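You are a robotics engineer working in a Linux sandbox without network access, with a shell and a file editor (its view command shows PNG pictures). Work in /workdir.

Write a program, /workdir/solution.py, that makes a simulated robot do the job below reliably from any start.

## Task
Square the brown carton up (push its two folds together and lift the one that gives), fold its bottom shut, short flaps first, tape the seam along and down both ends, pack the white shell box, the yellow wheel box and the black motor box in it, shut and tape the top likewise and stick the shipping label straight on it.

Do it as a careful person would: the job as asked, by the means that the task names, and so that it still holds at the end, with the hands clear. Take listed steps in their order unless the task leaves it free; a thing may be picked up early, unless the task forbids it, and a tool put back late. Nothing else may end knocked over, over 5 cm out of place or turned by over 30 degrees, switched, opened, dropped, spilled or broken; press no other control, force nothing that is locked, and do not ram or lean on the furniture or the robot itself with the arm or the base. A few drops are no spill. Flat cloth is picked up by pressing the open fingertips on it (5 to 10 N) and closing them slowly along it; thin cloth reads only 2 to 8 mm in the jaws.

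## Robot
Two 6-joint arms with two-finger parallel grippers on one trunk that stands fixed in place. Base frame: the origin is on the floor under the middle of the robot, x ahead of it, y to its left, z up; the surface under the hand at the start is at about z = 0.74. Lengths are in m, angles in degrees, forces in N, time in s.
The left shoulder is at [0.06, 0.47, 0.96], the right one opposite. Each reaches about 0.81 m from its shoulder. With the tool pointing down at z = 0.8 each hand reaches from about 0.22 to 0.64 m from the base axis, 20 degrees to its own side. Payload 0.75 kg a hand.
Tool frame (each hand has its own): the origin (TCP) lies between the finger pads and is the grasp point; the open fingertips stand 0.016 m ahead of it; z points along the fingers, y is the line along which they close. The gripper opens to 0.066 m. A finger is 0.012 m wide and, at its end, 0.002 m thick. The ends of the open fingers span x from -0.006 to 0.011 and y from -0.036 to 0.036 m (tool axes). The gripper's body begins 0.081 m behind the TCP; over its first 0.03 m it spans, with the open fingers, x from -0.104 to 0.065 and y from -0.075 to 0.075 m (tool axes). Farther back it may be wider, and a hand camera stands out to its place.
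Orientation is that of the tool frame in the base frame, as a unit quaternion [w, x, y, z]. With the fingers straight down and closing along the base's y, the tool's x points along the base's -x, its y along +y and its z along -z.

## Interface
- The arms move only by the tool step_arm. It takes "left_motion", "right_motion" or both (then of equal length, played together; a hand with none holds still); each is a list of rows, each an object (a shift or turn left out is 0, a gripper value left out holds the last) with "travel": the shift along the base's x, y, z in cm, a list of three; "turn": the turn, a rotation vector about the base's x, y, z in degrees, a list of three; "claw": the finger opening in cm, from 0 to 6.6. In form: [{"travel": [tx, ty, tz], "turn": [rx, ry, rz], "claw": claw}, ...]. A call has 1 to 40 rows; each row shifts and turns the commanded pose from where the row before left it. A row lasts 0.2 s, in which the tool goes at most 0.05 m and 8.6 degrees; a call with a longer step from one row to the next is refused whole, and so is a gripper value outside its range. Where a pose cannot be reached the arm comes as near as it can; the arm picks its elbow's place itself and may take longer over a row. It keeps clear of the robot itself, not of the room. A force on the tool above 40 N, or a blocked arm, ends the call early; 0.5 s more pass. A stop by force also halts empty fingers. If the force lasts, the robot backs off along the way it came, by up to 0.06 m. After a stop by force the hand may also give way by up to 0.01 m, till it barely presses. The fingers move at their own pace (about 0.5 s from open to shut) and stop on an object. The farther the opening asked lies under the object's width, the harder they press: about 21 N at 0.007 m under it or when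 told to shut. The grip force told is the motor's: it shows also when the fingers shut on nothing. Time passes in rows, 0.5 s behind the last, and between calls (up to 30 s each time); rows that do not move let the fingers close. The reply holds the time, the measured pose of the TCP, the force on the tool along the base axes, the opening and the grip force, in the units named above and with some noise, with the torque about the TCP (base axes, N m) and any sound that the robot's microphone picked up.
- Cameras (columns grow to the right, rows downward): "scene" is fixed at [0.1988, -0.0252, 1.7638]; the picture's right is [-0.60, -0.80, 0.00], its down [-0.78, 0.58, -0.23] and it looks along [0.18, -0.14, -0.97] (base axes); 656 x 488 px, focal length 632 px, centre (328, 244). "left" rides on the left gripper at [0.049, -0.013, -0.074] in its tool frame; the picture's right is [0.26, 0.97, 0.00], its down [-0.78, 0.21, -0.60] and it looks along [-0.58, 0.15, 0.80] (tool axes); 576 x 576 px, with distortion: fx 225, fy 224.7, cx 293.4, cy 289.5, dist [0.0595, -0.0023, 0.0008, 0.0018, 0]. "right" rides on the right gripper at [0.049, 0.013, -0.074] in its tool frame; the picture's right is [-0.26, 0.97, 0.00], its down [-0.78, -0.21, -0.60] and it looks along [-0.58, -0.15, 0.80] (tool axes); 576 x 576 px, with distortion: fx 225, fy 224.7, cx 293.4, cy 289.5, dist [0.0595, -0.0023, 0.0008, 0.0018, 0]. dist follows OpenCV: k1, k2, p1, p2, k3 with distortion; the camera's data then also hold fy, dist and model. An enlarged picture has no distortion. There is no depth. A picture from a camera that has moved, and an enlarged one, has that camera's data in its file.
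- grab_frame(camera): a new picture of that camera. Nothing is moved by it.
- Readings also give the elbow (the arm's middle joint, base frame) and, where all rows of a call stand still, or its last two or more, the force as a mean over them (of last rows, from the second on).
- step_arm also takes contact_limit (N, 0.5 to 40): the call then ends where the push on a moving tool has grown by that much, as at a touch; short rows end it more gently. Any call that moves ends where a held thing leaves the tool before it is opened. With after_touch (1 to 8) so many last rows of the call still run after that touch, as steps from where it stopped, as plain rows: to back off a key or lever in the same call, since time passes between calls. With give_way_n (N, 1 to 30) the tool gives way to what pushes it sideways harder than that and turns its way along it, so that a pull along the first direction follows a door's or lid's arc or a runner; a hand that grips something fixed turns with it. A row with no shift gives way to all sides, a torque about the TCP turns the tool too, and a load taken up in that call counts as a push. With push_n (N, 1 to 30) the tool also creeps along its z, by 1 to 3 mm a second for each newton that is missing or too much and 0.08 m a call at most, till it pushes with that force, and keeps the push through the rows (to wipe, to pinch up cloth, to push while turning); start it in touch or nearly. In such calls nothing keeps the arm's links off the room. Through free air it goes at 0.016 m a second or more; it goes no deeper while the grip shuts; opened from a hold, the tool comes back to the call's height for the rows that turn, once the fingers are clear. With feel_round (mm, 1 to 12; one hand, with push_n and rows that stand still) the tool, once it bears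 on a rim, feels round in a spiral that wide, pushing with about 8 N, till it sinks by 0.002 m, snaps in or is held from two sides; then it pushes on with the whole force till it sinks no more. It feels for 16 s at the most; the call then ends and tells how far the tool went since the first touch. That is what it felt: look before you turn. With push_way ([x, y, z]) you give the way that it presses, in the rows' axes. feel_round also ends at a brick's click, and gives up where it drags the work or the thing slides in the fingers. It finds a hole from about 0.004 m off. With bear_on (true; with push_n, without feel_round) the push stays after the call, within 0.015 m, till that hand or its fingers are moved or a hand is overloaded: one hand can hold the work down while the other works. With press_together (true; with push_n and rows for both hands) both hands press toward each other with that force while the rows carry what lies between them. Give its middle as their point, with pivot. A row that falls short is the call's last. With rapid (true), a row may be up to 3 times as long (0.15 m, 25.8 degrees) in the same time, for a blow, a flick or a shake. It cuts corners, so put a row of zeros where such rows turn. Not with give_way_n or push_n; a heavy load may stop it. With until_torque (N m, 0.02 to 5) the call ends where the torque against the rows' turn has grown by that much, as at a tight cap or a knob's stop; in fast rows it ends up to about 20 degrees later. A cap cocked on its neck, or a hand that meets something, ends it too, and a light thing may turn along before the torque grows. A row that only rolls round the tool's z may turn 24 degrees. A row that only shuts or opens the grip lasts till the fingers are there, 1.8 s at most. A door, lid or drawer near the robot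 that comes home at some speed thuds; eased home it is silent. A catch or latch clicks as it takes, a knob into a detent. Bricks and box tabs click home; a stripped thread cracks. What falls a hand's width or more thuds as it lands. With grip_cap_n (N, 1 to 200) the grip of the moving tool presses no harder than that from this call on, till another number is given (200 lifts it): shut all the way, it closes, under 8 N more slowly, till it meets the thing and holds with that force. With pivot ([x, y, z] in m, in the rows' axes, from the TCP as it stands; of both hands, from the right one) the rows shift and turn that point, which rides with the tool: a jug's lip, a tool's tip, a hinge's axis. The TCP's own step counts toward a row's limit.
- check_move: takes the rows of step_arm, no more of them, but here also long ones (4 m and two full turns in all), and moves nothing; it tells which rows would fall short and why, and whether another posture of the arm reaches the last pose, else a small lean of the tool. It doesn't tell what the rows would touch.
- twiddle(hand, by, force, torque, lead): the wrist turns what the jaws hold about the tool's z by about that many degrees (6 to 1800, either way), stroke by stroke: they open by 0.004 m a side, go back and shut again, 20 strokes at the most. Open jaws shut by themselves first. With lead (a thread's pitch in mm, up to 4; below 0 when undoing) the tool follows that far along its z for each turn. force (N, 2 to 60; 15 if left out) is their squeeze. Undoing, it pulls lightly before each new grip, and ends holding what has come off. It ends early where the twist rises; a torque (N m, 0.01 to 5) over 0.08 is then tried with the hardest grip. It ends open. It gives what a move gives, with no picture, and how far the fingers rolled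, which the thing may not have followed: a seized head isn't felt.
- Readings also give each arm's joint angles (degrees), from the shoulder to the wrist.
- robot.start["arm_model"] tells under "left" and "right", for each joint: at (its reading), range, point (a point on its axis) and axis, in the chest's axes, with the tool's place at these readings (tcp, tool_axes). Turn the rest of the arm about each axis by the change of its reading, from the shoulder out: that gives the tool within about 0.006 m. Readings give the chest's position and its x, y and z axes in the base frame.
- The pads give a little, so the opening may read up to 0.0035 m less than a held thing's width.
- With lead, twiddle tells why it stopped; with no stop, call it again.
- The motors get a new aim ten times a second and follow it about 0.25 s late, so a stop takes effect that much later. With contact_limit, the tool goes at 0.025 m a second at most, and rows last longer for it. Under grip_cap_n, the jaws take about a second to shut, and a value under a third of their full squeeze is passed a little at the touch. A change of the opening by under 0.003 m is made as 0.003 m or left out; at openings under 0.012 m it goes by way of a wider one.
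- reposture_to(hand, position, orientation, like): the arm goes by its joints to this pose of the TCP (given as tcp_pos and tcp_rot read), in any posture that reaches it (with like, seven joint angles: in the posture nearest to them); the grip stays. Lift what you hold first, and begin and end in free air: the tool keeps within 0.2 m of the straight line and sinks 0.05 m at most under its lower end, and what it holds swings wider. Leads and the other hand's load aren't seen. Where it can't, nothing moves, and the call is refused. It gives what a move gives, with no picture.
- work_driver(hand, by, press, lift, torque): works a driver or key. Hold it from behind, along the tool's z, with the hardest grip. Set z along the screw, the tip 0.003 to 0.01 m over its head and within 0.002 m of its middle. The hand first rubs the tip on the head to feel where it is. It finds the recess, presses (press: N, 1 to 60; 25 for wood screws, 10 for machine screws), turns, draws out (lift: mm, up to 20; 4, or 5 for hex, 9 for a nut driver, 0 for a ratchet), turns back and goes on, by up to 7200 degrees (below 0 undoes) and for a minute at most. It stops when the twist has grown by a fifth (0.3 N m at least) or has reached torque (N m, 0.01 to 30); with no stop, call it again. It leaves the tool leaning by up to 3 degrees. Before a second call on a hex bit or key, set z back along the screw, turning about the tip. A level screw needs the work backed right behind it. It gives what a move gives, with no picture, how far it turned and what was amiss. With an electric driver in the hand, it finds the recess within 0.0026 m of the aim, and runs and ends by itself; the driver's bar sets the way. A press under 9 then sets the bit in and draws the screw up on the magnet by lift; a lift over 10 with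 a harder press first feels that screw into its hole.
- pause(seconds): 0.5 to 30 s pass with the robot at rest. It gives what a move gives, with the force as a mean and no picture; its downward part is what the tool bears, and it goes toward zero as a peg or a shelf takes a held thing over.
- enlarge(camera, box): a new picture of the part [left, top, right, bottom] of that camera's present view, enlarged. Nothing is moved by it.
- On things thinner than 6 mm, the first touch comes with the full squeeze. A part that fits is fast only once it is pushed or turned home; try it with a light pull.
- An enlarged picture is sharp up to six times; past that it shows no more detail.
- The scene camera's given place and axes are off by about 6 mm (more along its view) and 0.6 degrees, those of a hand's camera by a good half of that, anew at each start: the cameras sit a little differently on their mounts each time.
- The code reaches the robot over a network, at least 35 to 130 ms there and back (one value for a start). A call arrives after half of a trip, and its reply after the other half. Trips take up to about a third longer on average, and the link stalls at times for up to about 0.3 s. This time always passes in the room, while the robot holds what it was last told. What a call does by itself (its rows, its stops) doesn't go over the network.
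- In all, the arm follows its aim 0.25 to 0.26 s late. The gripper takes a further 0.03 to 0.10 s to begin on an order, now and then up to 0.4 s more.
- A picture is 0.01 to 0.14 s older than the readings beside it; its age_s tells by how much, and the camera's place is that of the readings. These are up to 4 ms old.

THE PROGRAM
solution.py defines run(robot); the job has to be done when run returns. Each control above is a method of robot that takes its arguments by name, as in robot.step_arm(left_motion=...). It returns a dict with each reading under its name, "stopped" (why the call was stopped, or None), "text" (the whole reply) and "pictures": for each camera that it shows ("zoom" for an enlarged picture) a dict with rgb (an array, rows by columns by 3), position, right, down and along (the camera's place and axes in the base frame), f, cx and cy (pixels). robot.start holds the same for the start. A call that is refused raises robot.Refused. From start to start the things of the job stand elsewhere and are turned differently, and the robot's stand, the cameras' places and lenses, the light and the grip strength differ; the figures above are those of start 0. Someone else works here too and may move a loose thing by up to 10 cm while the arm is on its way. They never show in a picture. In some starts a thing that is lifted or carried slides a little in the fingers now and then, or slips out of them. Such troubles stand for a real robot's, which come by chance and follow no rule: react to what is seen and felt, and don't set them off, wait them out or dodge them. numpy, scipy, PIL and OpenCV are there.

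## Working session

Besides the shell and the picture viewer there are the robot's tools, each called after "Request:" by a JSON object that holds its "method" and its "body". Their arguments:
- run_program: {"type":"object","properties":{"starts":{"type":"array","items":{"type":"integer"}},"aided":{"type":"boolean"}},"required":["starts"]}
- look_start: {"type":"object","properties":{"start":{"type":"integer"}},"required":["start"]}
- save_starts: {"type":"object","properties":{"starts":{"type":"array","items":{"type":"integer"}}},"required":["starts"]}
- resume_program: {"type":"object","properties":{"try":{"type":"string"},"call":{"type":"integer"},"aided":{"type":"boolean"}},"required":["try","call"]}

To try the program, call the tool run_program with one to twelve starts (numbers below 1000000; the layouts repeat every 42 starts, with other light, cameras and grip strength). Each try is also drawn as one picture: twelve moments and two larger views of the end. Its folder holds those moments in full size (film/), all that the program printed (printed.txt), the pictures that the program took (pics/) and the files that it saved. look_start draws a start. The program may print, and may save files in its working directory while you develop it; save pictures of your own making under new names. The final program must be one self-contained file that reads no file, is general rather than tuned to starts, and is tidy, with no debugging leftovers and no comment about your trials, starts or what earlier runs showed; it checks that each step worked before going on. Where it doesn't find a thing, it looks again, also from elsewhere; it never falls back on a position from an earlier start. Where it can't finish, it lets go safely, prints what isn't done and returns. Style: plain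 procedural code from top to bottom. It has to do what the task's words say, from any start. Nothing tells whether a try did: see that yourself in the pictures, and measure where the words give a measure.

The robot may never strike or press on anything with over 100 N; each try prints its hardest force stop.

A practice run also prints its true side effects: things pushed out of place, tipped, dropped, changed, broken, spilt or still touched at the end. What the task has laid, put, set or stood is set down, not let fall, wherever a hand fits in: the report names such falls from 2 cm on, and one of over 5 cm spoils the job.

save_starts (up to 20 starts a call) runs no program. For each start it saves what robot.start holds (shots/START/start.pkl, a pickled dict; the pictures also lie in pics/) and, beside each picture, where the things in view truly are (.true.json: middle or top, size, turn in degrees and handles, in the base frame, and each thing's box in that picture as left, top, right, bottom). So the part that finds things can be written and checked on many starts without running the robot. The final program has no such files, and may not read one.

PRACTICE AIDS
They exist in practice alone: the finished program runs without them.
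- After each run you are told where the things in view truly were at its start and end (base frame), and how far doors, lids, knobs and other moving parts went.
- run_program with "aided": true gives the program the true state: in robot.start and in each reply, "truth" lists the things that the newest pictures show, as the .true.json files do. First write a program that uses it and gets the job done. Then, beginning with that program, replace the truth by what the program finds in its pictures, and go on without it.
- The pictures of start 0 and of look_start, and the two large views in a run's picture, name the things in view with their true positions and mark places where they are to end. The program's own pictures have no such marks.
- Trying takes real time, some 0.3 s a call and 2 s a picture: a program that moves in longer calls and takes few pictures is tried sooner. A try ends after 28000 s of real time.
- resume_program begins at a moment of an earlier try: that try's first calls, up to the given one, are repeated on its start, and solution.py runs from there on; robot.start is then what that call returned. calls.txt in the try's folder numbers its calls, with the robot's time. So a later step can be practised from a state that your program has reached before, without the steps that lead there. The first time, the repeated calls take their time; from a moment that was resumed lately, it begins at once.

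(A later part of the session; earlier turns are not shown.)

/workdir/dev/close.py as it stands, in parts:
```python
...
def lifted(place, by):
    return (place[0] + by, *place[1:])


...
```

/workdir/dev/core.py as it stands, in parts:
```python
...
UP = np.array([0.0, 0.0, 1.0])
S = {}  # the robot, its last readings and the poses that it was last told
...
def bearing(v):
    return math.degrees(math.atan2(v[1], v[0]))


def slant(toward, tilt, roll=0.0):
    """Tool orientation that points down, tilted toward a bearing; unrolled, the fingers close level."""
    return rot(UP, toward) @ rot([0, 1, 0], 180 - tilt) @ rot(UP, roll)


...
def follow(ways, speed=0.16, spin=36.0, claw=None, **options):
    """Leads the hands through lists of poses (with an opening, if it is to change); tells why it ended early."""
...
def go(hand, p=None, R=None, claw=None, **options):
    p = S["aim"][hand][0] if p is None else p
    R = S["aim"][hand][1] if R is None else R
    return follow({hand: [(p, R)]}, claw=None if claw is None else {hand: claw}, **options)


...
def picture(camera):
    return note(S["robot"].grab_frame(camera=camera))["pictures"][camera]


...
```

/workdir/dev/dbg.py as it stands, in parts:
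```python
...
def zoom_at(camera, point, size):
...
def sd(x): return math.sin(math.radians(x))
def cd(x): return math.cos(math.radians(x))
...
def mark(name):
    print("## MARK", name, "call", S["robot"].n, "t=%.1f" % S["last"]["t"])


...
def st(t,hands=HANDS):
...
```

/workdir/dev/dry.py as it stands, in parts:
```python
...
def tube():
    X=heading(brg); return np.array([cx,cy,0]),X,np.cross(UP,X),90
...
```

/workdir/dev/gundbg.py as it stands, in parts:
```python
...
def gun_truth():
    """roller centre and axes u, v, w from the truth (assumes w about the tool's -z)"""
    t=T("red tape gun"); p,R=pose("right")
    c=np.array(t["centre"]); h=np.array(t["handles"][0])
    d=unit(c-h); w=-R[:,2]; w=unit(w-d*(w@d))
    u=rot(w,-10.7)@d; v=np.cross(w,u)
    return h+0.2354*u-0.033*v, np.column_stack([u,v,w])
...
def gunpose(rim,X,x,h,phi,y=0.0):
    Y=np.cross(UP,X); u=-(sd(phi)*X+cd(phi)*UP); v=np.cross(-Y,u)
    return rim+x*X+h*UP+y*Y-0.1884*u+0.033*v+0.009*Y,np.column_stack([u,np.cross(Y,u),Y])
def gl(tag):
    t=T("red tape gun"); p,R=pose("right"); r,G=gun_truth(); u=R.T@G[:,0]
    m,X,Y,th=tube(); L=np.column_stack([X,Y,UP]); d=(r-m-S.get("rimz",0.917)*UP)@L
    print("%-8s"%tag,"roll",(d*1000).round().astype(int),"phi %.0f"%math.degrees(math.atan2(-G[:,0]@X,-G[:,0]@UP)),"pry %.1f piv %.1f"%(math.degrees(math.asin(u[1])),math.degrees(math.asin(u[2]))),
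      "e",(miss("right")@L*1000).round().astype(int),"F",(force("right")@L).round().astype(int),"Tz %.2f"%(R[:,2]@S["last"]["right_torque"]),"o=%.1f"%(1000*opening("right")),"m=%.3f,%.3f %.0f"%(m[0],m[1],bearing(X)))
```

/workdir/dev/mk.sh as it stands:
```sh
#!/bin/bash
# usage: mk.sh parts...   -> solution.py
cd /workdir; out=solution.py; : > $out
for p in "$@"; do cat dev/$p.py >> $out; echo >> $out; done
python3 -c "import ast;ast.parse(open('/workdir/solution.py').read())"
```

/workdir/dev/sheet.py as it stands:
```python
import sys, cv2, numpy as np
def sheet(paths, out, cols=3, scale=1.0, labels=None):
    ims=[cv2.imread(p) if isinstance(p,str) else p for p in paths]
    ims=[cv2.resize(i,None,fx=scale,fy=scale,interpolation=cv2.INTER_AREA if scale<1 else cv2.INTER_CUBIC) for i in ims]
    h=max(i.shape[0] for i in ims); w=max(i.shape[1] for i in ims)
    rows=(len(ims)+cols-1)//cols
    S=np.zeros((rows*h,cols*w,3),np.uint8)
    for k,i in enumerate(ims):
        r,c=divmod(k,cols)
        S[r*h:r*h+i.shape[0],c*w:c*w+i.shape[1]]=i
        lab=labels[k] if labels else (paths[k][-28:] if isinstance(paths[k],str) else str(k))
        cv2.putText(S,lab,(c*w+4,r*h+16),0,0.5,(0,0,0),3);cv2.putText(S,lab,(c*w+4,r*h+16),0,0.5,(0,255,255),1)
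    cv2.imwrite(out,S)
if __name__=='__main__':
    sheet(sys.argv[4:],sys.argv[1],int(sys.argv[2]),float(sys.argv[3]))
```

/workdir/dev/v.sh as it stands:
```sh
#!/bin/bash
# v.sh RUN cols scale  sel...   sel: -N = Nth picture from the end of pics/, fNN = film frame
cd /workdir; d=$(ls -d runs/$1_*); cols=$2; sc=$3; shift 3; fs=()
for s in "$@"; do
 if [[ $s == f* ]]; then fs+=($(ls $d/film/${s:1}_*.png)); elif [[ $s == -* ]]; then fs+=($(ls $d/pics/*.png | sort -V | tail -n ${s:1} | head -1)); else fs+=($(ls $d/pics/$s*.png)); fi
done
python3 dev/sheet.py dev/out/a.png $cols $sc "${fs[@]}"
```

View /workdir/dev/out/a.png

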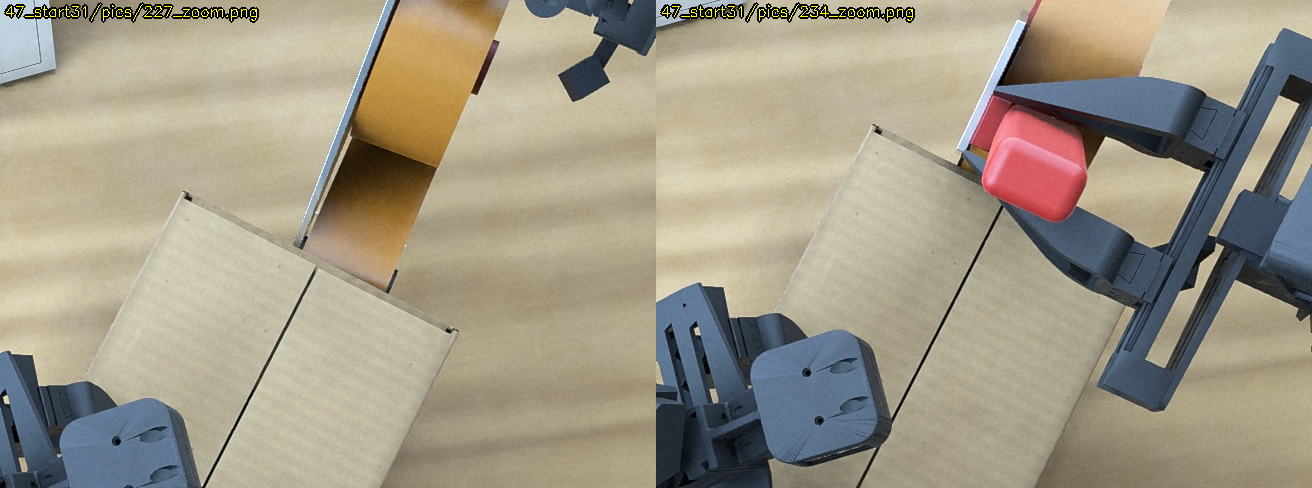

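```bash
cd /workdir; python3 -c "
import cv2
im=cv2.imread('runs/047_start31/film.png'); print(im.shape)
h=im.shape[0]; cv2.imwrite('dev/out/a.png',cv2.resize(im,None,fx=0.7,fy=0.7,interpolation=cv2.INTER_AREA))"
```

```text
(1000, 1280, 3)
```

View /workdir/dev/out/a.png

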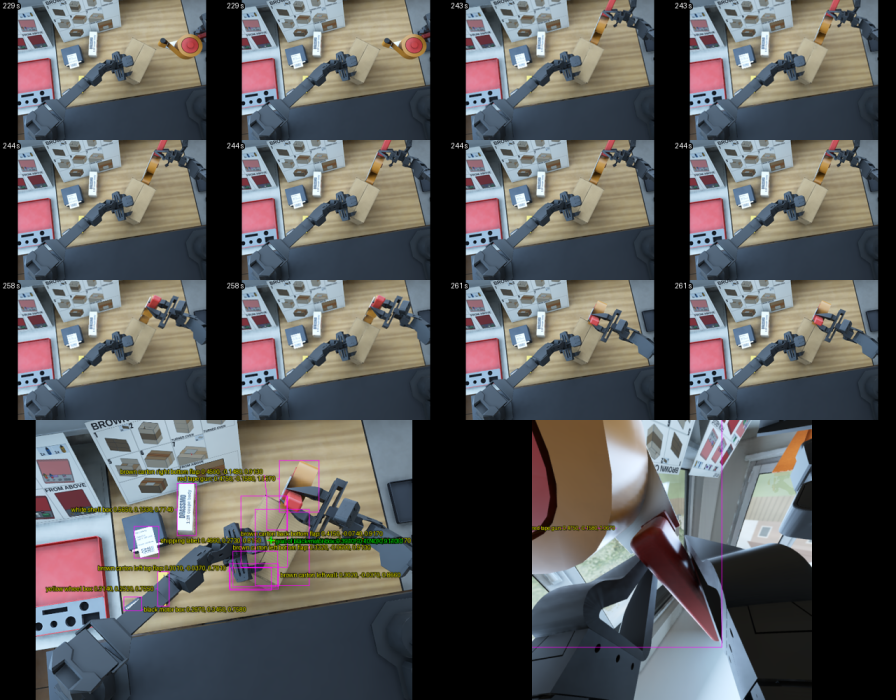

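```bash
cd /workdir; cat >> dev/gundbg.py <<'EOF'
def roll_to(rim,X,x,h,phi,normal=None,press=0.0,tag="",**o):
    """truth-servoed roller move; normal = angle of the outward normal from up toward +X"""
    n=np.zeros(3) if normal is None else sd(normal)*X+cd(normal)*UP
    off=S.setdefault("goff",np.zeros(3)); dphi=S.setdefault("dphi",0.0)
    p,R=gunpose(rim,X,x,h,phi+dphi)
    r=follow({"right":[(p+off-press*n,R)]},**{"speed":0.05,**o})
    c,G=gun_truth(); err=c-(rim+x*X+h*UP); err-=n*(n@err)
    S["goff"]=off-0.7*err
    gl(tag or "%.0f,%.0f"%(1000*x,1000*h))
    return r
EOF
cat > dev/x.py <<'EOF'
RESUME=168
def body():
    picture("scene")
    m,X,Y,th=tube(); rim=m+0.917*UP
    S["goff"]=np.array([0.01,-0.004,0.03])
    for k in range(2): roll_to(rim,X,0.135,-0.05,58)
    roll_to(rim,X,0.124,-0.05,58,90,0.008); mark("pressed")
    for h,phi in ((-0.035,58),(-0.018,56),(0.0,50)): roll_to(rim,X,0.124,h,phi,90,0.008)
    mark("up")
    for a,phi in ((60,30),(30,10),(0,-10)): roll_to(rim,X,0.112+0.012*sd(a),0.002+0.012*cd(a),phi,a,0.008)
    for x in (0.09,0.06,0.03): roll_to(rim,X,x,0.014,-15,0,0.012)
    mark("top")
    zoom_at("scene",rim+0.08*X,0.25); picture("left"); picture("right"); print([t["name"] for t in S["truth"] if not t["name"].startswith("brown")])
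EOF
dev/mk.sh core kin close dbg gundbg x
```

```text
(no output)
```

Request:
{"method": "resume_program", "body": {"try": "046_start31", "call": 168, "aided": true}}

```text
start 31: the program ran to its end; ended at 262 s after 16 calls; force stops 0; side effects: parcel back bottom is still touched; parcel front bottom is still touched; parcel gun is still touched; picture: runs/048_start31/film.png
truly, at the start (base frame, m): brown carton middle [0.342, -0.055, 0.742], turned -103.0 degrees; white shell box middle [0.509, 0.133, 0.774], turned -6.0 degrees; brown carton inside top [0.299, -0.045, 0.818], turned -103.0 degrees; yellow wheel box middle [0.314, 0.252, 0.755], turned -10.0 degrees; black motor box middle [0.267, 0.345, 0.758], turned -62.0 degrees; shipping label middle [0.466, 0.273, 0.815], turned -83.0 degrees; brown carton left wall middle [0.35, -0.02, 0.748], turned to 2.0 degrees (shut 90.0, open 0.0); brown carton left top flap middle [0.433, -0.039, 0.748], turned to 0.0 degrees (shut 90.0, open 0.0); brown carton front top flap middle [0.429, -0.074, 0.742], turned to 0.0 degrees (shut 90.0, open 0.0); brown carton left bottom flap middle [0.267, -0.002, 0.748], turned to 0.0 degrees (shut 90.0, open 0.0); brown carton front bottom flap middle [0.256, -0.035, 0.742], turned to 0.0 degrees (shut 90.0, open 0.0); brown carton back wall middle [0.31, -0.201, 0.751], turned to 178.0 degrees (shut 90.0, open 0.0); brown carton back top flap middle [0.396, -0.22, 0.751], turned to 0.0 degrees (shut 90.0, open 0.0); brown carton back bottom flap middle [0.223, -0.182, 0.751], turned to 0.0 degrees (shut 90.0, open 0.0); label feeder middle [0.504, 0.278, 0.777], turned -83.0 degrees; red tape gun middle [0.389, -0.399, 0.769], turned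 7.0 degrees
truly, at the end (base frame, m): brown carton middle [0.345, -0.166, 0.866], turned -37.0 degrees; white shell box middle [0.565, 0.133, 0.774], turned -10.0 degrees; brown carton inside top [0.391, -0.104, 0.911], turned -37.0 degrees; yellow wheel box middle [0.314, 0.252, 0.755], turned -10.0 degrees; black motor box middle [0.267, 0.345, 0.758], turned -62.0 degrees; shipping label middle [0.466, 0.273, 0.815], turned -83.0 degrees; brown carton left bottom flap middle [0.332, -0.06, 0.913], turned to 90.0 degrees (shut 90.0, open 0.0); brown carton back bottom flap middle [0.415, -0.074, 0.917], turned to 90.3 degrees (shut 90.0, open 0.0); red tape gun middle [0.417, -0.12, 1.094], turned -46.0 degrees; brown carton front bottom flap middle [0.368, -0.135, 0.917], turned to 90.3 degrees (shut 90.0, open 0.0); brown carton left wall middle [0.302, -0.037, 0.866], turned to 89.6 degrees (shut 90.0, open 0.0); brown carton back wall middle [0.438, -0.043, 0.866], turned to 90.4 degrees (shut 90.0, open 0.0); brown carton right bottom flap middle [0.45, -0.148, 0.913], turned to 90.0 degrees (shut 90.0, open 0.0); brown carton left top flap middle [0.301, -0.037, 0.781], turned to -1.1 degrees (shut 90.0, open 0.0); brown carton back top flap middle [0.438, -0.043, 0.778], turned to 0.5 degrees (shut 90.0, open 0.0); brown carton right wall middle [0.481, -0.171, 0.866], turned to 89.6 degrees (shut 90.0, open 0.0)
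truly, parts that move: brown carton left wall turns from 90 (shut) to 0 (open) degrees: 2 at the start, 2 to 89.6 on the way, 89.6 at the end; brown carton left top flap turns from 90 (shut) to 0 (open) degrees: 0 at the start, -1.1 to 0 on the way, -1.1 at the end; brown carton front top flap turns from 90 (shut) to 0 (open) degrees: 0 at the start, 0 to 0 on the way, 0 at the end; brown carton left bottom flap turns from 90 (shut) to 0 (open) degrees: 0 at the start, 0 to 90 on the way, 90 at the end; brown carton front bottom flap turns from 90 (shut) to 0 (open) degrees: 0 at the start, 0 to 90.3 on the way, 90.3 at the end; brown carton back wall turns from 90 (shut) to 0 (open) degrees: 178 at the start, 90.4 to 178 on the way, 90.4 at the end; brown carton back top flap turns from 90 (shut) to 0 (open) degrees: 0 at the start, 0 to 0.5 on the way, 0.5 at the end; brown carton back bottom flap turns from 90 (shut) to 0 (open) degrees: 0 at the start, 0 to 90.3 on the way, 90.3 at the end
restored 047 call 169
135,-50  roll [132  -1 -53] phi 56 pry -2.4 piv -5.6 e [  0   3 -13] F [ 2  0 -8] Tz -0.18 o=21.6 m=0.390,-0.108 -37
135,-50  roll [135   0 -52] phi 55 pry -3.3 piv -5.3 e [ -1   4 -11] F [-1  0 -8] Tz -0.19 o=21.6 m=0.390,-0.108 -37
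124,-50  roll [125  -3 -52] phi 54 pry -3.2 piv -5.4 e [  8  -1 -11] F [10  5 -8] Tz -0.46 o=21.6 m=0.390,-0.108 -37
## MARK pressed call 172 t=247.1
124,-35  roll [125  -1 -36] phi 53 pry -3.6 piv -5.6 e [  7  -1 -10] F [ 2  0 -9] Tz -0.43 o=21.6 m=0.390,-0.108 -37
124,-18  roll [125   3 -20] phi 52 pry -3.6 piv -5.0 e [  6   1 -11] F [ 3  0 -9] Tz -0.43 o=21.6 m=0.390,-0.108 -37
124,0    roll [125   2  -1] phi 46 pry -3.8 piv -4.7 e [  4   2 -14] F [ 5  4 -8] Tz -0.19 o=21.6 m=0.390,-0.108 -37
## MARK up call 175 t=250.6
122,8    roll [128   3  10] phi 26 pry -3.9 piv -4.1 e [  4   4 -11] F [ 6  5 -6] Tz 0.01 o=21.6 m=0.390,-0.108 -37
118,12   roll [129   3  17] phi 6 pry -4.3 piv -3.7 e [  5   5 -10] F [ 5  5 -5] Tz 0.07 o=21.6 m=0.390,-0.108 -37
112,14   roll [124  -1  26] phi -13 pry -4.5 piv -3.0 e [ 5  4 -9] F [ 4  6 -5] Tz 0.18 o=21.6 m=0.390,-0.108 -37
90,14    roll [94  4 24] phi -19 pry -5.1 piv -1.5 e [ 3  5 -9] F [ 4  7 -5] Tz 0.16 o=21.6 m=0.390,-0.108 -37
60,14    roll [63 -1 26] phi -19 pry -4.7 piv -1.2 e [ 5  4 -8] F [ 4  6 -5] Tz 0.15 o=21.6 m=0.390,-0.108 -37
30,14    roll [29  0 26] phi -19 pry -5.1 piv -1.2 e [ 4  5 -8] F [ 2  7 -5] Tz 0.15 o=21.6 m=0.390,-0.108 -37
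## MARK top call 181 t=261.7
['white shell box', 'yellow wheel box', 'black motor box', 'shipping label', 'red tape gun']
## END call 184
```

```bash
cd /workdir; dev/v.sh 048 2 1 -3 -2
```

```text
(no output)
```

View /workdir/dev/out/a.png

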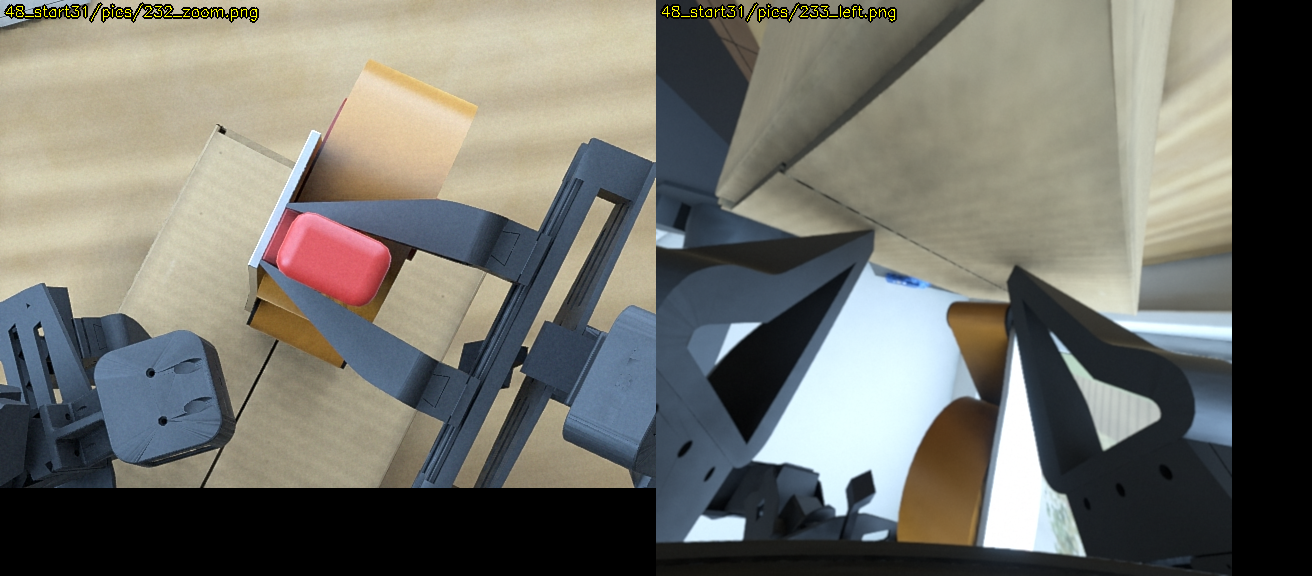

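```bash
cd /workdir; cat > dev/x.py <<'EOF'
RESUME=181
def body():
    picture("scene")
    m,X,Y,th=tube(); rim=m+0.917*UP
    S["goff"]=S["goff"]-0.012*UP
    roll_to(rim,X,0.03,0.05,-15); go("right",S["aim"]["right"][0]-0.09*Y); gl("aside"); zoom_at("scene",rim+0.08*X,0.25)
    roll_to(rim,X,0.1,0.04,-15,speed=0.12); roll_to(rim,X,0.1,0.03,-15)
    for pr in (0.01,0.025): roll_to(rim,X,0.1,0.014,-15,0,pr)
    for x in (0.08,0.05,0.02): roll_to(rim,X,x,0.014,-15,0,0.025)
    zoom_at("left",rim+0.05*X,0.15); mark("laid")
    roll_to(rim,X,0.02,0.04,-15); zoom_at("left",rim+0.05*X,0.15)
    go("right",S["aim"]["right"][0]-0.09*Y); gl("aside"); zoom_at("scene",rim+0.08*X,0.25)
    print([t["name"] for t in S["truth"] if not t["name"].startswith("brown")])
EOF
dev/mk.sh core kin close dbg gundbg x
```

```text
(no output)
```

Request:
{"method": "resume_program", "body": {"try": "048_start31", "call": 181, "aided": true}}

```text
start 31: the program ran to its end; ended at 276 s after 17 calls; force stops 0; side effects: parcel back bottom is still touched; parcel front bottom is still touched; parcel gun is still touched; picture: runs/049_start31/film.png
truly, at the start (base frame, m): brown carton middle [0.342, -0.055, 0.742], turned -103.0 degrees; white shell box middle [0.509, 0.133, 0.774], turned -6.0 degrees; brown carton inside top [0.299, -0.045, 0.818], turned -103.0 degrees; yellow wheel box middle [0.314, 0.252, 0.755], turned -10.0 degrees; black motor box middle [0.267, 0.345, 0.758], turned -62.0 degrees; shipping label middle [0.466, 0.273, 0.815], turned -83.0 degrees; brown carton left wall middle [0.35, -0.02, 0.748], turned to 2.0 degrees (shut 90.0, open 0.0); brown carton left top flap middle [0.433, -0.039, 0.748], turned to 0.0 degrees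 (shut 90.0, open 0.0); brown carton front top flap middle [0.429, -0.074, 0.742], turned to 0.0 degrees (shut 90.0, open 0.0); brown carton left bottom flap middle [0.267, -0.002, 0.748], turned to 0.0 degrees (shut 90.0, open 0.0); brown carton front bottom flap middle [0.256, -0.035, 0.742], turned to 0.0 degrees (shut 90.0, open 0.0); brown carton back wall middle [0.31, -0.201, 0.751], turned to 178.0 degrees (shut 90.0, open 0.0); brown carton back top flap middle [0.396, -0.22, 0.751], turned to 0.0 degrees (shut 90.0, open 0.0); brown carton back bottom flap middle [0.223, -0.182, 0.751], turned to 0.0 degrees (shut 90.0, open 0.0); label feeder middle [0.504, 0.278, 0.777], turned -83.0 degrees; red tape gun middle [0.389, -0.399, 0.769], turned 7.0 degrees
truly, at the end (base frame, m): brown carton middle [0.345, -0.165, 0.866], turned -37.0 degrees; white shell box middle [0.565, 0.133, 0.774], turned -10.0 degrees; brown carton inside top [0.391, -0.104, 0.911], turned -37.0 degrees; yellow wheel box middle [0.314, 0.252, 0.755], turned -10.0 degrees; black motor box middle [0.267, 0.345, 0.758], turned -62.0 degrees; shipping label middle [0.466, 0.273, 0.815], turned -83.0 degrees; brown carton left bottom flap middle [0.332, -0.06, 0.913], turned to 90.0 degrees (shut 90.0, open 0.0); brown carton back bottom flap middle [0.415, -0.073, 0.917], turned to 90.3 degrees (shut 90.0, open 0.0); red tape gun middle [0.351, -0.191, 1.111], turned -47.0 degrees; brown carton front bottom flap middle [0.368, -0.135, 0.917], turned to 90.3 degrees (shut 90.0, open 0.0); brown carton left wall middle [0.302, -0.037, 0.866], turned to 89.6 degrees (shut 90.0, open 0.0); brown carton back wall middle [0.438, -0.043, 0.866], turned to 90.4 degrees (shut 90.0, open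 0.0); brown carton right bottom flap middle [0.451, -0.148, 0.913], turned to 90.0 degrees (shut 90.0, open 0.0); brown carton left top flap middle [0.301, -0.037, 0.781], turned to -1.1 degrees (shut 90.0, open 0.0); brown carton back top flap middle [0.438, -0.043, 0.778], turned to 0.6 degrees (shut 90.0, open 0.0); brown carton right wall middle [0.481, -0.171, 0.866], turned to 89.6 degrees (shut 90.0, open 0.0)
truly, parts that move: brown carton left wall turns from 90 (shut) to 0 (open) degrees: 2 at the start, 2 to 89.6 on the way, 89.6 at the end; brown carton left top flap turns from 90 (shut) to 0 (open) degrees: 0 at the start, -1.1 to 0 on the way, -1.1 at the end; brown carton front top flap turns from 90 (shut) to 0 (open) degrees: 0 at the start, 0 to 0 on the way, 0 at the end; brown carton left bottom flap turns from 90 (shut) to 0 (open) degrees: 0 at the start, 0 to 90 on the way, 90 at the end; brown carton front bottom flap turns from 90 (shut) to 0 (open) degrees: 0 at the start, 0 to 90.3 on the way, 90.3 at the end; brown carton back wall turns from 90 (shut) to 0 (open) degrees: 178 at the start, 90.4 to 178 on the way, 90.4 at the end; brown carton back top flap turns from 90 (shut) to 0 (open) degrees: 0 at the start, 0 to 0.7 on the way, 0.6 at the end; brown carton back bottom flap turns from 90 (shut) to 0 (open) degrees: 0 at the start, 0 to 90.3 on the way, 90.3 at the end
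restored 048 call 184
30,50    roll [32  2 61] phi -20 pry -5.4 piv -1.1 e [  3   6 -10] F [ 2  1 -8] Tz 0.20 o=21.6 m=0.390,-0.108 -37
aside    roll [ 37 -88  65] phi -20 pry -5.5 piv -1.6 e [ 5  5 -5] F [ 1  6 -3] Tz 0.18 o=21.6 m=0.390,-0.108 -37
100,40   roll [98 -1 49] phi -19 pry -4.7 piv -1.6 e [ 2  3 -3] F [-2 -5 -5] Tz 0.22 o=21.6 m=0.390,-0.108 -37
100,30   roll [99  2 32] phi -19 pry -4.4 piv -1.3 e [ 4  4 -3] F [ 0  0 -1] Tz 0.16 o=21.6 m=0.390,-0.108 -37
  !! call 189 heard: rip
100,14   roll [100   0  13] phi -19 pry -4.6 piv -1.7 e [3 2 6] F [ 0 -1  3] Tz 0.01 o=21.6 m=0.390,-0.108 -37
100,14   roll [101   4  13] phi -20 pry -4.4 piv -2.5 e [ 1  1 20] F [-2  1 12] Tz -0.13 o=21.6 m=0.390,-0.107 -37
  !! call 191 heard: rip
80,14    roll [88  0 12] phi -22 pry -4.5 piv -2.3 e [ 3  1 19] F [4 4 7] Tz -0.55 o=21.6 m=0.390,-0.107 -37
  !! call 192 heard: rip
50,14    roll [54  0 13] phi -22 pry -5.0 piv -1.9 e [ 4  2 18] F [4 4 6] Tz -0.51 o=21.6 m=0.390,-0.107 -37
20,14    roll [20  0 13] phi -22 pry -4.9 piv -1.6 e [ 5  2 17] F [4 4 6] Tz -0.51 o=21.6 m=0.390,-0.107 -37
## MARK laid call 194 t=273.2
  !! call 195 heard: rip
20,40    roll [13 -9 37] phi -19 pry -4.9 piv -1.7 e [ 3  5 -8] F [  1   1 -10] Tz 0.21 o=21.6 m=0.390,-0.107 -37
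  !! call 197 heard: snap
aside    roll [ 20 -98  43] phi -20 pry -5.0 piv -2.3 e [ 5  6 -2] F [ 1  5 -4] Tz 0.19 o=21.6 m=0.390,-0.107 -37
['white shell box', 'yellow wheel box', 'black motor box', 'shipping label', 'red tape gun']
## END call 198
```

```bash
cd /workdir; dev/v.sh 049 2 0.8 -4 -3 -2 -1
```

```text
(no output)
```

View /workdir/dev/out/a.png

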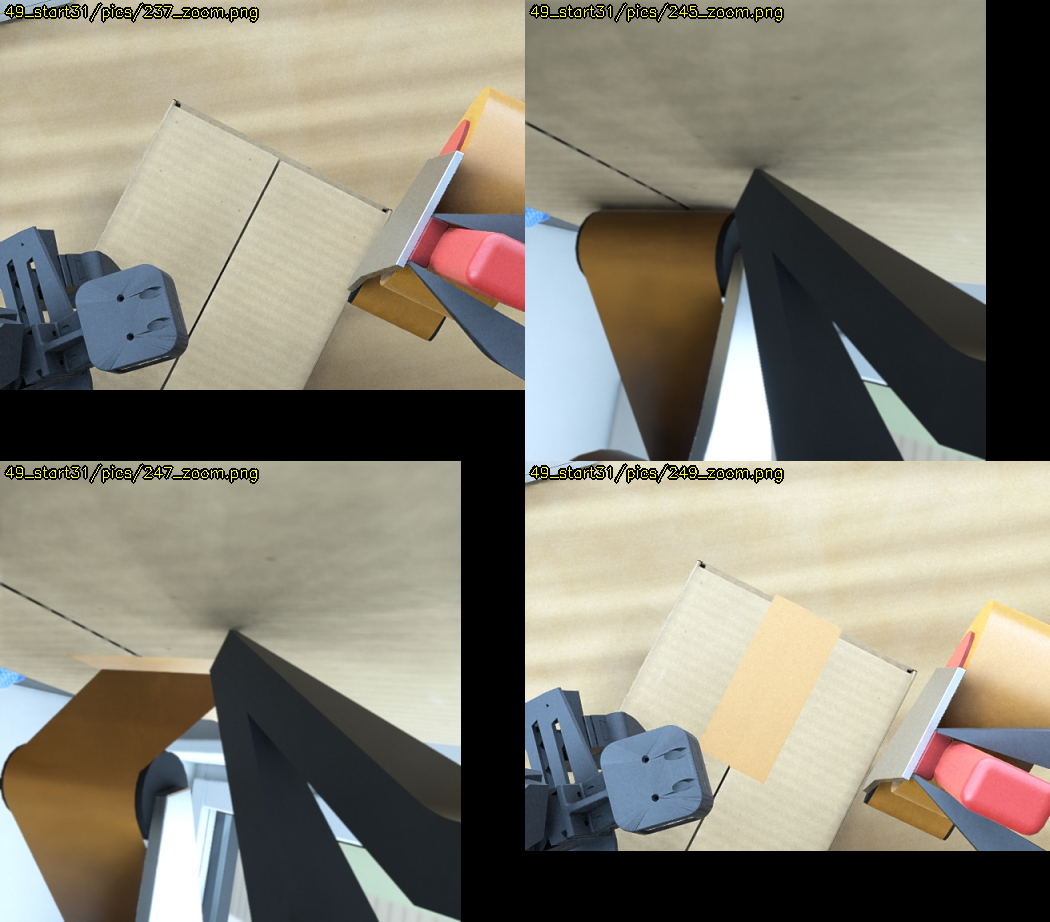

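```bash
cd /workdir
cat > dev/x.py <<'EOF'
RESUME=168
def body():
    picture("scene")
    m,X,Y,th=tube(); rim=m+0.917*UP; brg=bearing(X)
    S["goff"]=np.array([0.01,-0.004,0.03])
    for k in range(2): roll_to(rim,X,0.135,-0.045,58)
    for pr in (0.012,0.018,0.024): roll_to(rim,X,0.124,-0.045,58,90,pr)
    mark("pressed")
    for h,phi in ((-0.03,58),(-0.012,56),(0.002,50)): roll_to(rim,X,0.124,h,phi,90,0.022)
    mark("up"); S["goff"]=S["goff"]-0.004*UP
    for a,phi in ((60,35),(30,15),(0,-5)): roll_to(rim,X,0.112+0.012*sd(a),0.001+0.012*cd(a),phi,a,0.022)
    for x in (0.08,0.03): roll_to(rim,X,x,0.013,-10,0,0.025)
    mark("top")
    RL=slant(brg-50,42); S["trim"]["left"]=np.zeros(3)
    follow({"left":[lifted(S["aim"]["left"],0.025*UP)]}); st("l off")
    tip=rim+0.0*X+0.055*Y+0.003*UP-0.016*RL[:,2]
    follow({"left":[(tip+0.025*UP,RL,0.004),(tip,RL)]}); S["trim"]["left"]=-0.04*UP; follow({"left":[(tip,RL)]}); st("l on")
    for x in (-0.03,-0.08,-0.11): roll_to(rim,X,x,0.013,-15,0,0.022)
    mark("end")
    for a,phi in ((-30,-35),(-60,-60),(-90,-80)): roll_to(rim,X,-0.11+0.012*sd(a),0.001+0.012*cd(a),phi,a,0.018)
    for h in (-0.025,-0.05): roll_to(rim,X,-0.122,h,-85,-90,0.018)
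    mark("down"); zoom_at("scene",rim-0.02*X,0.3)
    for phi in (-65,-50,-40,-30): roll_to(rim,X,-0.122,-0.05,phi,-90,0.01)
    mark("tipped"); zoom_at("scene",rim-0.02*X,0.3)
EOF
dev/mk.sh core kin close dbg gundbg x
```

```text
(no output)
```

Request:
{"method": "resume_program", "body": {"try": "046_start31", "call": 168, "aided": true}}

```text
start 31: the program ran to its end; ended at 286 s after 31 calls; force stops 0; side effects: parcel back bottom is still touched; parcel gun is still touched; picture: runs/050_start31/film.png
truly, at the start (base frame, m): brown carton middle [0.342, -0.055, 0.742], turned -103.0 degrees; white shell box middle [0.509, 0.133, 0.774], turned -6.0 degrees; brown carton inside top [0.299, -0.045, 0.818], turned -103.0 degrees; yellow wheel box middle [0.314, 0.252, 0.755], turned -10.0 degrees; black motor box middle [0.267, 0.345, 0.758], turned -62.0 degrees; shipping label middle [0.466, 0.273, 0.815], turned -83.0 degrees; brown carton left wall middle [0.35, -0.02, 0.748], turned to 2.0 degrees (shut 90.0, open 0.0); brown carton left top flap middle [0.433, -0.039, 0.748], turned to 0.0 degrees (shut 90.0, open 0.0); brown carton front top flap middle [0.429, -0.074, 0.742], turned to 0.0 degrees (shut 90.0, open 0.0); brown carton left bottom flap middle [0.267, -0.002, 0.748], turned to 0.0 degrees (shut 90.0, open 0.0); brown carton front bottom flap middle [0.256, -0.035, 0.742], turned to 0.0 degrees (shut 90.0, open 0.0); brown carton back wall middle [0.31, -0.201, 0.751], turned to 178.0 degrees (shut 90.0, open 0.0); brown carton back top flap middle [0.396, -0.22, 0.751], turned to 0.0 degrees (shut 90.0, open 0.0); brown carton back bottom flap middle [0.223, -0.182, 0.751], turned to 0.0 degrees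 (shut 90.0, open 0.0); label feeder middle [0.504, 0.278, 0.777], turned -83.0 degrees; red tape gun middle [0.389, -0.399, 0.769], turned 7.0 degrees
truly, at the end (base frame, m): brown carton middle [0.347, -0.17, 0.866], turned -37.0 degrees; white shell box middle [0.565, 0.133, 0.774], turned -10.0 degrees; brown carton inside top [0.393, -0.109, 0.911], turned -37.0 degrees; yellow wheel box middle [0.314, 0.252, 0.755], turned -10.0 degrees; black motor box middle [0.267, 0.345, 0.758], turned -62.0 degrees; shipping label middle [0.466, 0.273, 0.815], turned -83.0 degrees; brown carton back bottom flap middle [0.417, -0.078, 0.917], turned to 90.2 degrees (shut 90.0, open 0.0); brown carton back wall middle [0.441, -0.048, 0.866], turned to 90.4 degrees (shut 90.0, open 0.0); red tape gun middle [0.244, -0.023, 1.009], turned -22.0 degrees; brown carton right bottom flap middle [0.452, -0.153, 0.913], turned to 89.9 degrees (shut 90.0, open 0.0); brown carton left bottom flap middle [0.335, -0.064, 0.913], turned to 89.9 degrees (shut 90.0, open 0.0); brown carton front bottom flap middle [0.37, -0.139, 0.917], turned to 90.1 degrees (shut 90.0, open 0.0); brown carton right wall middle [0.483, -0.177, 0.866], turned to 89.6 degrees (shut 90.0, open 0.0); brown carton left wall middle [0.305, -0.041, 0.866], turned to 89.6 degrees (shut 90.0, open 0.0); brown carton back top flap middle [0.441, -0.048, 0.778], turned to -0.8 degrees (shut 90.0, open 0.0); brown carton left top flap middle [0.304, -0.041, 0.781], turned to -1.1 degrees (shut 90.0, open 0.0)
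truly, parts that move: brown carton left wall turns from 90 (shut) to 0 (open) degrees: 2 at the start, 2 to 89.6 on the way, 89.6 at the end; brown carton left top flap turns from 90 (shut) to 0 (open) degrees: 0 at the start, -1.1 to 0 on the way, -1.1 at the end; brown carton front top flap turns from 90 (shut) to 0 (open) degrees: 0 at the start, 0 to 0 on the way, 0 at the end; brown carton left bottom flap turns from 90 (shut) to 0 (open) degrees: 0 at the start, 0 to 90 on the way, 89.9 at the end; brown carton front bottom flap turns from 90 (shut) to 0 (open) degrees: 0 at the start, 0 to 90.3 on the way, 90.1 at the end; brown carton back wall turns from 90 (shut) to 0 (open) degrees: 178 at the start, 90.4 to 178 on the way, 90.4 at the end; brown carton back top flap turns from 90 (shut) to 0 (open) degrees: 0 at the start, -0.8 to 0.6 on the way, -0.8 at the end; brown carton back bottom flap turns from 90 (shut) to 0 (open) degrees: 0 at the start, 0 to 90.3 on the way, 90.2 at the end
0 -8] Tz -0.14 o=22.1 m=0.390,-0.107 -37
## MARK up call 177 t=252.8
122,7    roll [108  13  14] phi 33 pry -3.8 piv 2.1 e [ 4  4 -3] F [ 6  4 -2] Tz 0.26 o=21.6 m=0.390,-0.107 -37
  !! call 179 heard: rip
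118,11   roll [126   1  -6] phi 11 pry -3.9 piv 2.5 e [  5   4 -10] F [ 7  5 -6] Tz -0.22 o=21.6 m=0.390,-0.107 -37
112,13   roll [121   3   5] phi -8 pry -3.8 piv 3.9 e [ 4  5 -8] F [ 5  5 -5] Tz 0.08 o=21.6 m=0.390,-0.107 -37
  !! call 181 heard: rip
80,13    roll [89  4 14] phi -15 pry -4.7 piv 4.7 e [4 5 1] F [3 6 0] Tz -0.05 o=21.6 m=0.390,-0.107 -37
30,13    roll [33 -2 14] phi -15 pry -5.3 piv 5.0 e [2 2 0] F [ 3  6 -1] Tz -0.02 o=21.6 m=0.390,-0.107 -37
## MARK top call 182 t=261.6
  !! call 183 heard: rip
l off     l e=[ 3 -1 -4] F=[-1  1 -4] r e=[2 1 0] F=[ 6  3 -2] | c=0.345,-0.165,0.866 y=-37 t=90 lw=90 lb=90 rb=90 fb=90 bb=90
l on      l e=[ 8 -6  1] F=[ 3 -3 17] r e=[2 1 0] F=[ 5  3 -1] | c=0.347,-0.170,0.866 y=-37 t=90 lw=90 lb=90 rb=90 fb=90 bb=90
-30,13   roll [-40   3  14] phi -19 pry -4.5 piv 6.7 e [ 4  4 -6] F [ 1  7 -5] Tz 0.19 o=21.6 m=0.392,-0.112 -37
  !! call 187 heard: snap
-80,13   roll [-87   4  20] phi -19 pry -4.6 piv 6.9 e [ 4  4 -3] F [ 2 -5 -4] Tz 0.19 o=21.6 m=0.392,-0.112 -37
-110,13  roll [-117    5   21] phi -19 pry -4.5 piv 7.6 e [ 2  5 -4] F [ 2 -5 -4] Tz 0.16 o=21.6 m=0.392,-0.112 -37
## MARK end call 188 t=269.7
-116,11  roll [-116    5   32] phi -37 pry -3.6 piv 9.3 e [ 4  3 -3] F [ 3 -5 -5] Tz 0.26 o=21.6 m=0.392,-0.112 -37
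-120,7   roll [-124    8   34] phi -62 pry -3.2 piv 11.1 e [ 7  3 -2] F [ 5 -4 -3] Tz 0.30 o=21.6 m=0.392,-0.112 -37
-122,1   roll [-135    3   24] phi -82 pry -2.8 piv 11.5 e [ 5  3 -1] F [ 5 -4 -1] Tz 0.31 o=21.6 m=0.392,-0.112 -37
-122,-25 roll [-137    5  -19] phi -86 pry -2.5 piv 11.8 e [6 3 0] F [ 4 -4 -1] Tz 0.29 o=21.6 m=0.392,-0.112 -37
-122,-50 roll [-138    4  -48] phi -86 pry -2.4 piv 12.3 e [5 2 1] F [ 3 -3 -2] Tz 0.36 o=21.6 m=0.392,-0.112 -37
## MARK down call 193 t=279.4
-122,-50 roll [-142   -2  -59] phi -67 pry -2.3 piv 11.6 e [ 6  2 -9] F [-4  4 -9] Tz 0.27 o=21.6 m=0.392,-0.112 -37
-122,-50 roll [-141   -2  -52] phi -52 pry -2.6 piv 10.6 e [ 5  2 -8] F [-4  4 -8] Tz 0.27 o=21.6 m=0.392,-0.112 -37
-122,-50 roll [-141   -1  -51] phi -42 pry -2.5 piv 10.0 e [ 4  2 -7] F [-5  6 -8] Tz 0.27 o=21.6 m=0.392,-0.112 -37
-122,-50 roll [-137    0  -54] phi -33 pry -3.2 piv 9.2 e [ 4  2 -9] F [-3  6 -8] Tz 0.28 o=21.6 m=0.392,-0.112 -37
## MARK tipped call 198 t=286.3
## END call 199
```

```bash
cd /workdir; head -20 runs/050_start31/printed.txt | cut -c1-150; dev/v.sh 050 2 1 -2 -1
```

```text
restored 047 call 169
135,-45  roll [134   0 -49] phi 55 pry -2.8 piv -5.5 e [  0   4 -13] F [ 2  0 -8] Tz -0.17 o=21.6 m=0.390,-0.108 -37
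135,-45  roll [135   1 -47] phi 55 pry -3.1 piv -5.1 e [  0   4 -12] F [ 0  1 -9] Tz -0.19 o=21.6 m=0.390,-0.108 -37
  !! call 172 heard: rip
124,-45  roll [124  -2 -46] phi 54 pry -3.4 piv -5.0 e [12 -3 -9] F [11  5 -8] Tz -0.59 o=21.6 m=0.390,-0.108 -37
124,-45  roll [124  -2 -47] phi 53 pry -3.7 piv -4.9 e [16 -7 -7] F [14  5 -8] Tz -0.77 o=21.6 m=0.390,-0.108 -37
124,-45  roll [123  -4 -53] phi 50 pry -6.1 piv -5.6 e [18 -8 -7] F [15  5 -8] Tz -0.88 o=22.3 m=0.390,-0.108 -37
## MARK pressed call 174 t=248.8
124,-30  roll [125  -1 -46] phi 47 pry -8.5 piv -5.9 e [ 11  -2 -11] F [  4   0 -10] Tz -0.80 o=22.7 m=0.390,-0.107 -37
  !! call 176 heard: rip
124,-12  roll [126  -1 -15] phi 46 pry -8.6 piv -6.1 e [ 10   0 -12] F [ 4 -1 -9] Tz -0.59 o=22.7 m=0.390,-0.107 -37
124,2    roll [111  20  15] phi 45 pry -5.2 piv -0.2 e [  4   5 -12] F [ 1  0 -8] Tz -0.14 o=22.1 m=0.390,-0.107 -37
## MARK up call 177 t=252.8
122,7    roll [108  13  14] phi 33 pry -3.8 piv 2.1 e [ 4  4 -3] F [ 6  4 -2] Tz 0.26 o=21.6 m=0.390,-0.107 -37
  !! call 179 heard: rip
118,11   roll [126   1  -6] phi 11 pry -3.9 piv 2.5 e [  5   4 -10] F [ 7  5 -6] Tz -0.22 o=21.6 m=0.390,-0.107 -37
112,13   roll [121   3   5] phi -8 pry -3.8 piv 3.9 e [ 4  5 -8] F [ 5  5 -5] Tz 0.08 o=21.6 m=0.390,-0.107 -37
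  !! call 181 heard: rip
80,13    roll [89  4 14] phi -15 pry -4.7 piv 4.7 e [4 5 1] F [3 6 0] Tz -0.05 o=21.6 m=0.390,-0.107 -37
30,13    roll [33 -2 14] phi -15 pry -5.3 piv 5.0 e [2 2 0] F [ 3  6 -1] Tz -0.02 o=21.6 m=0.390,-0.107 -37
```

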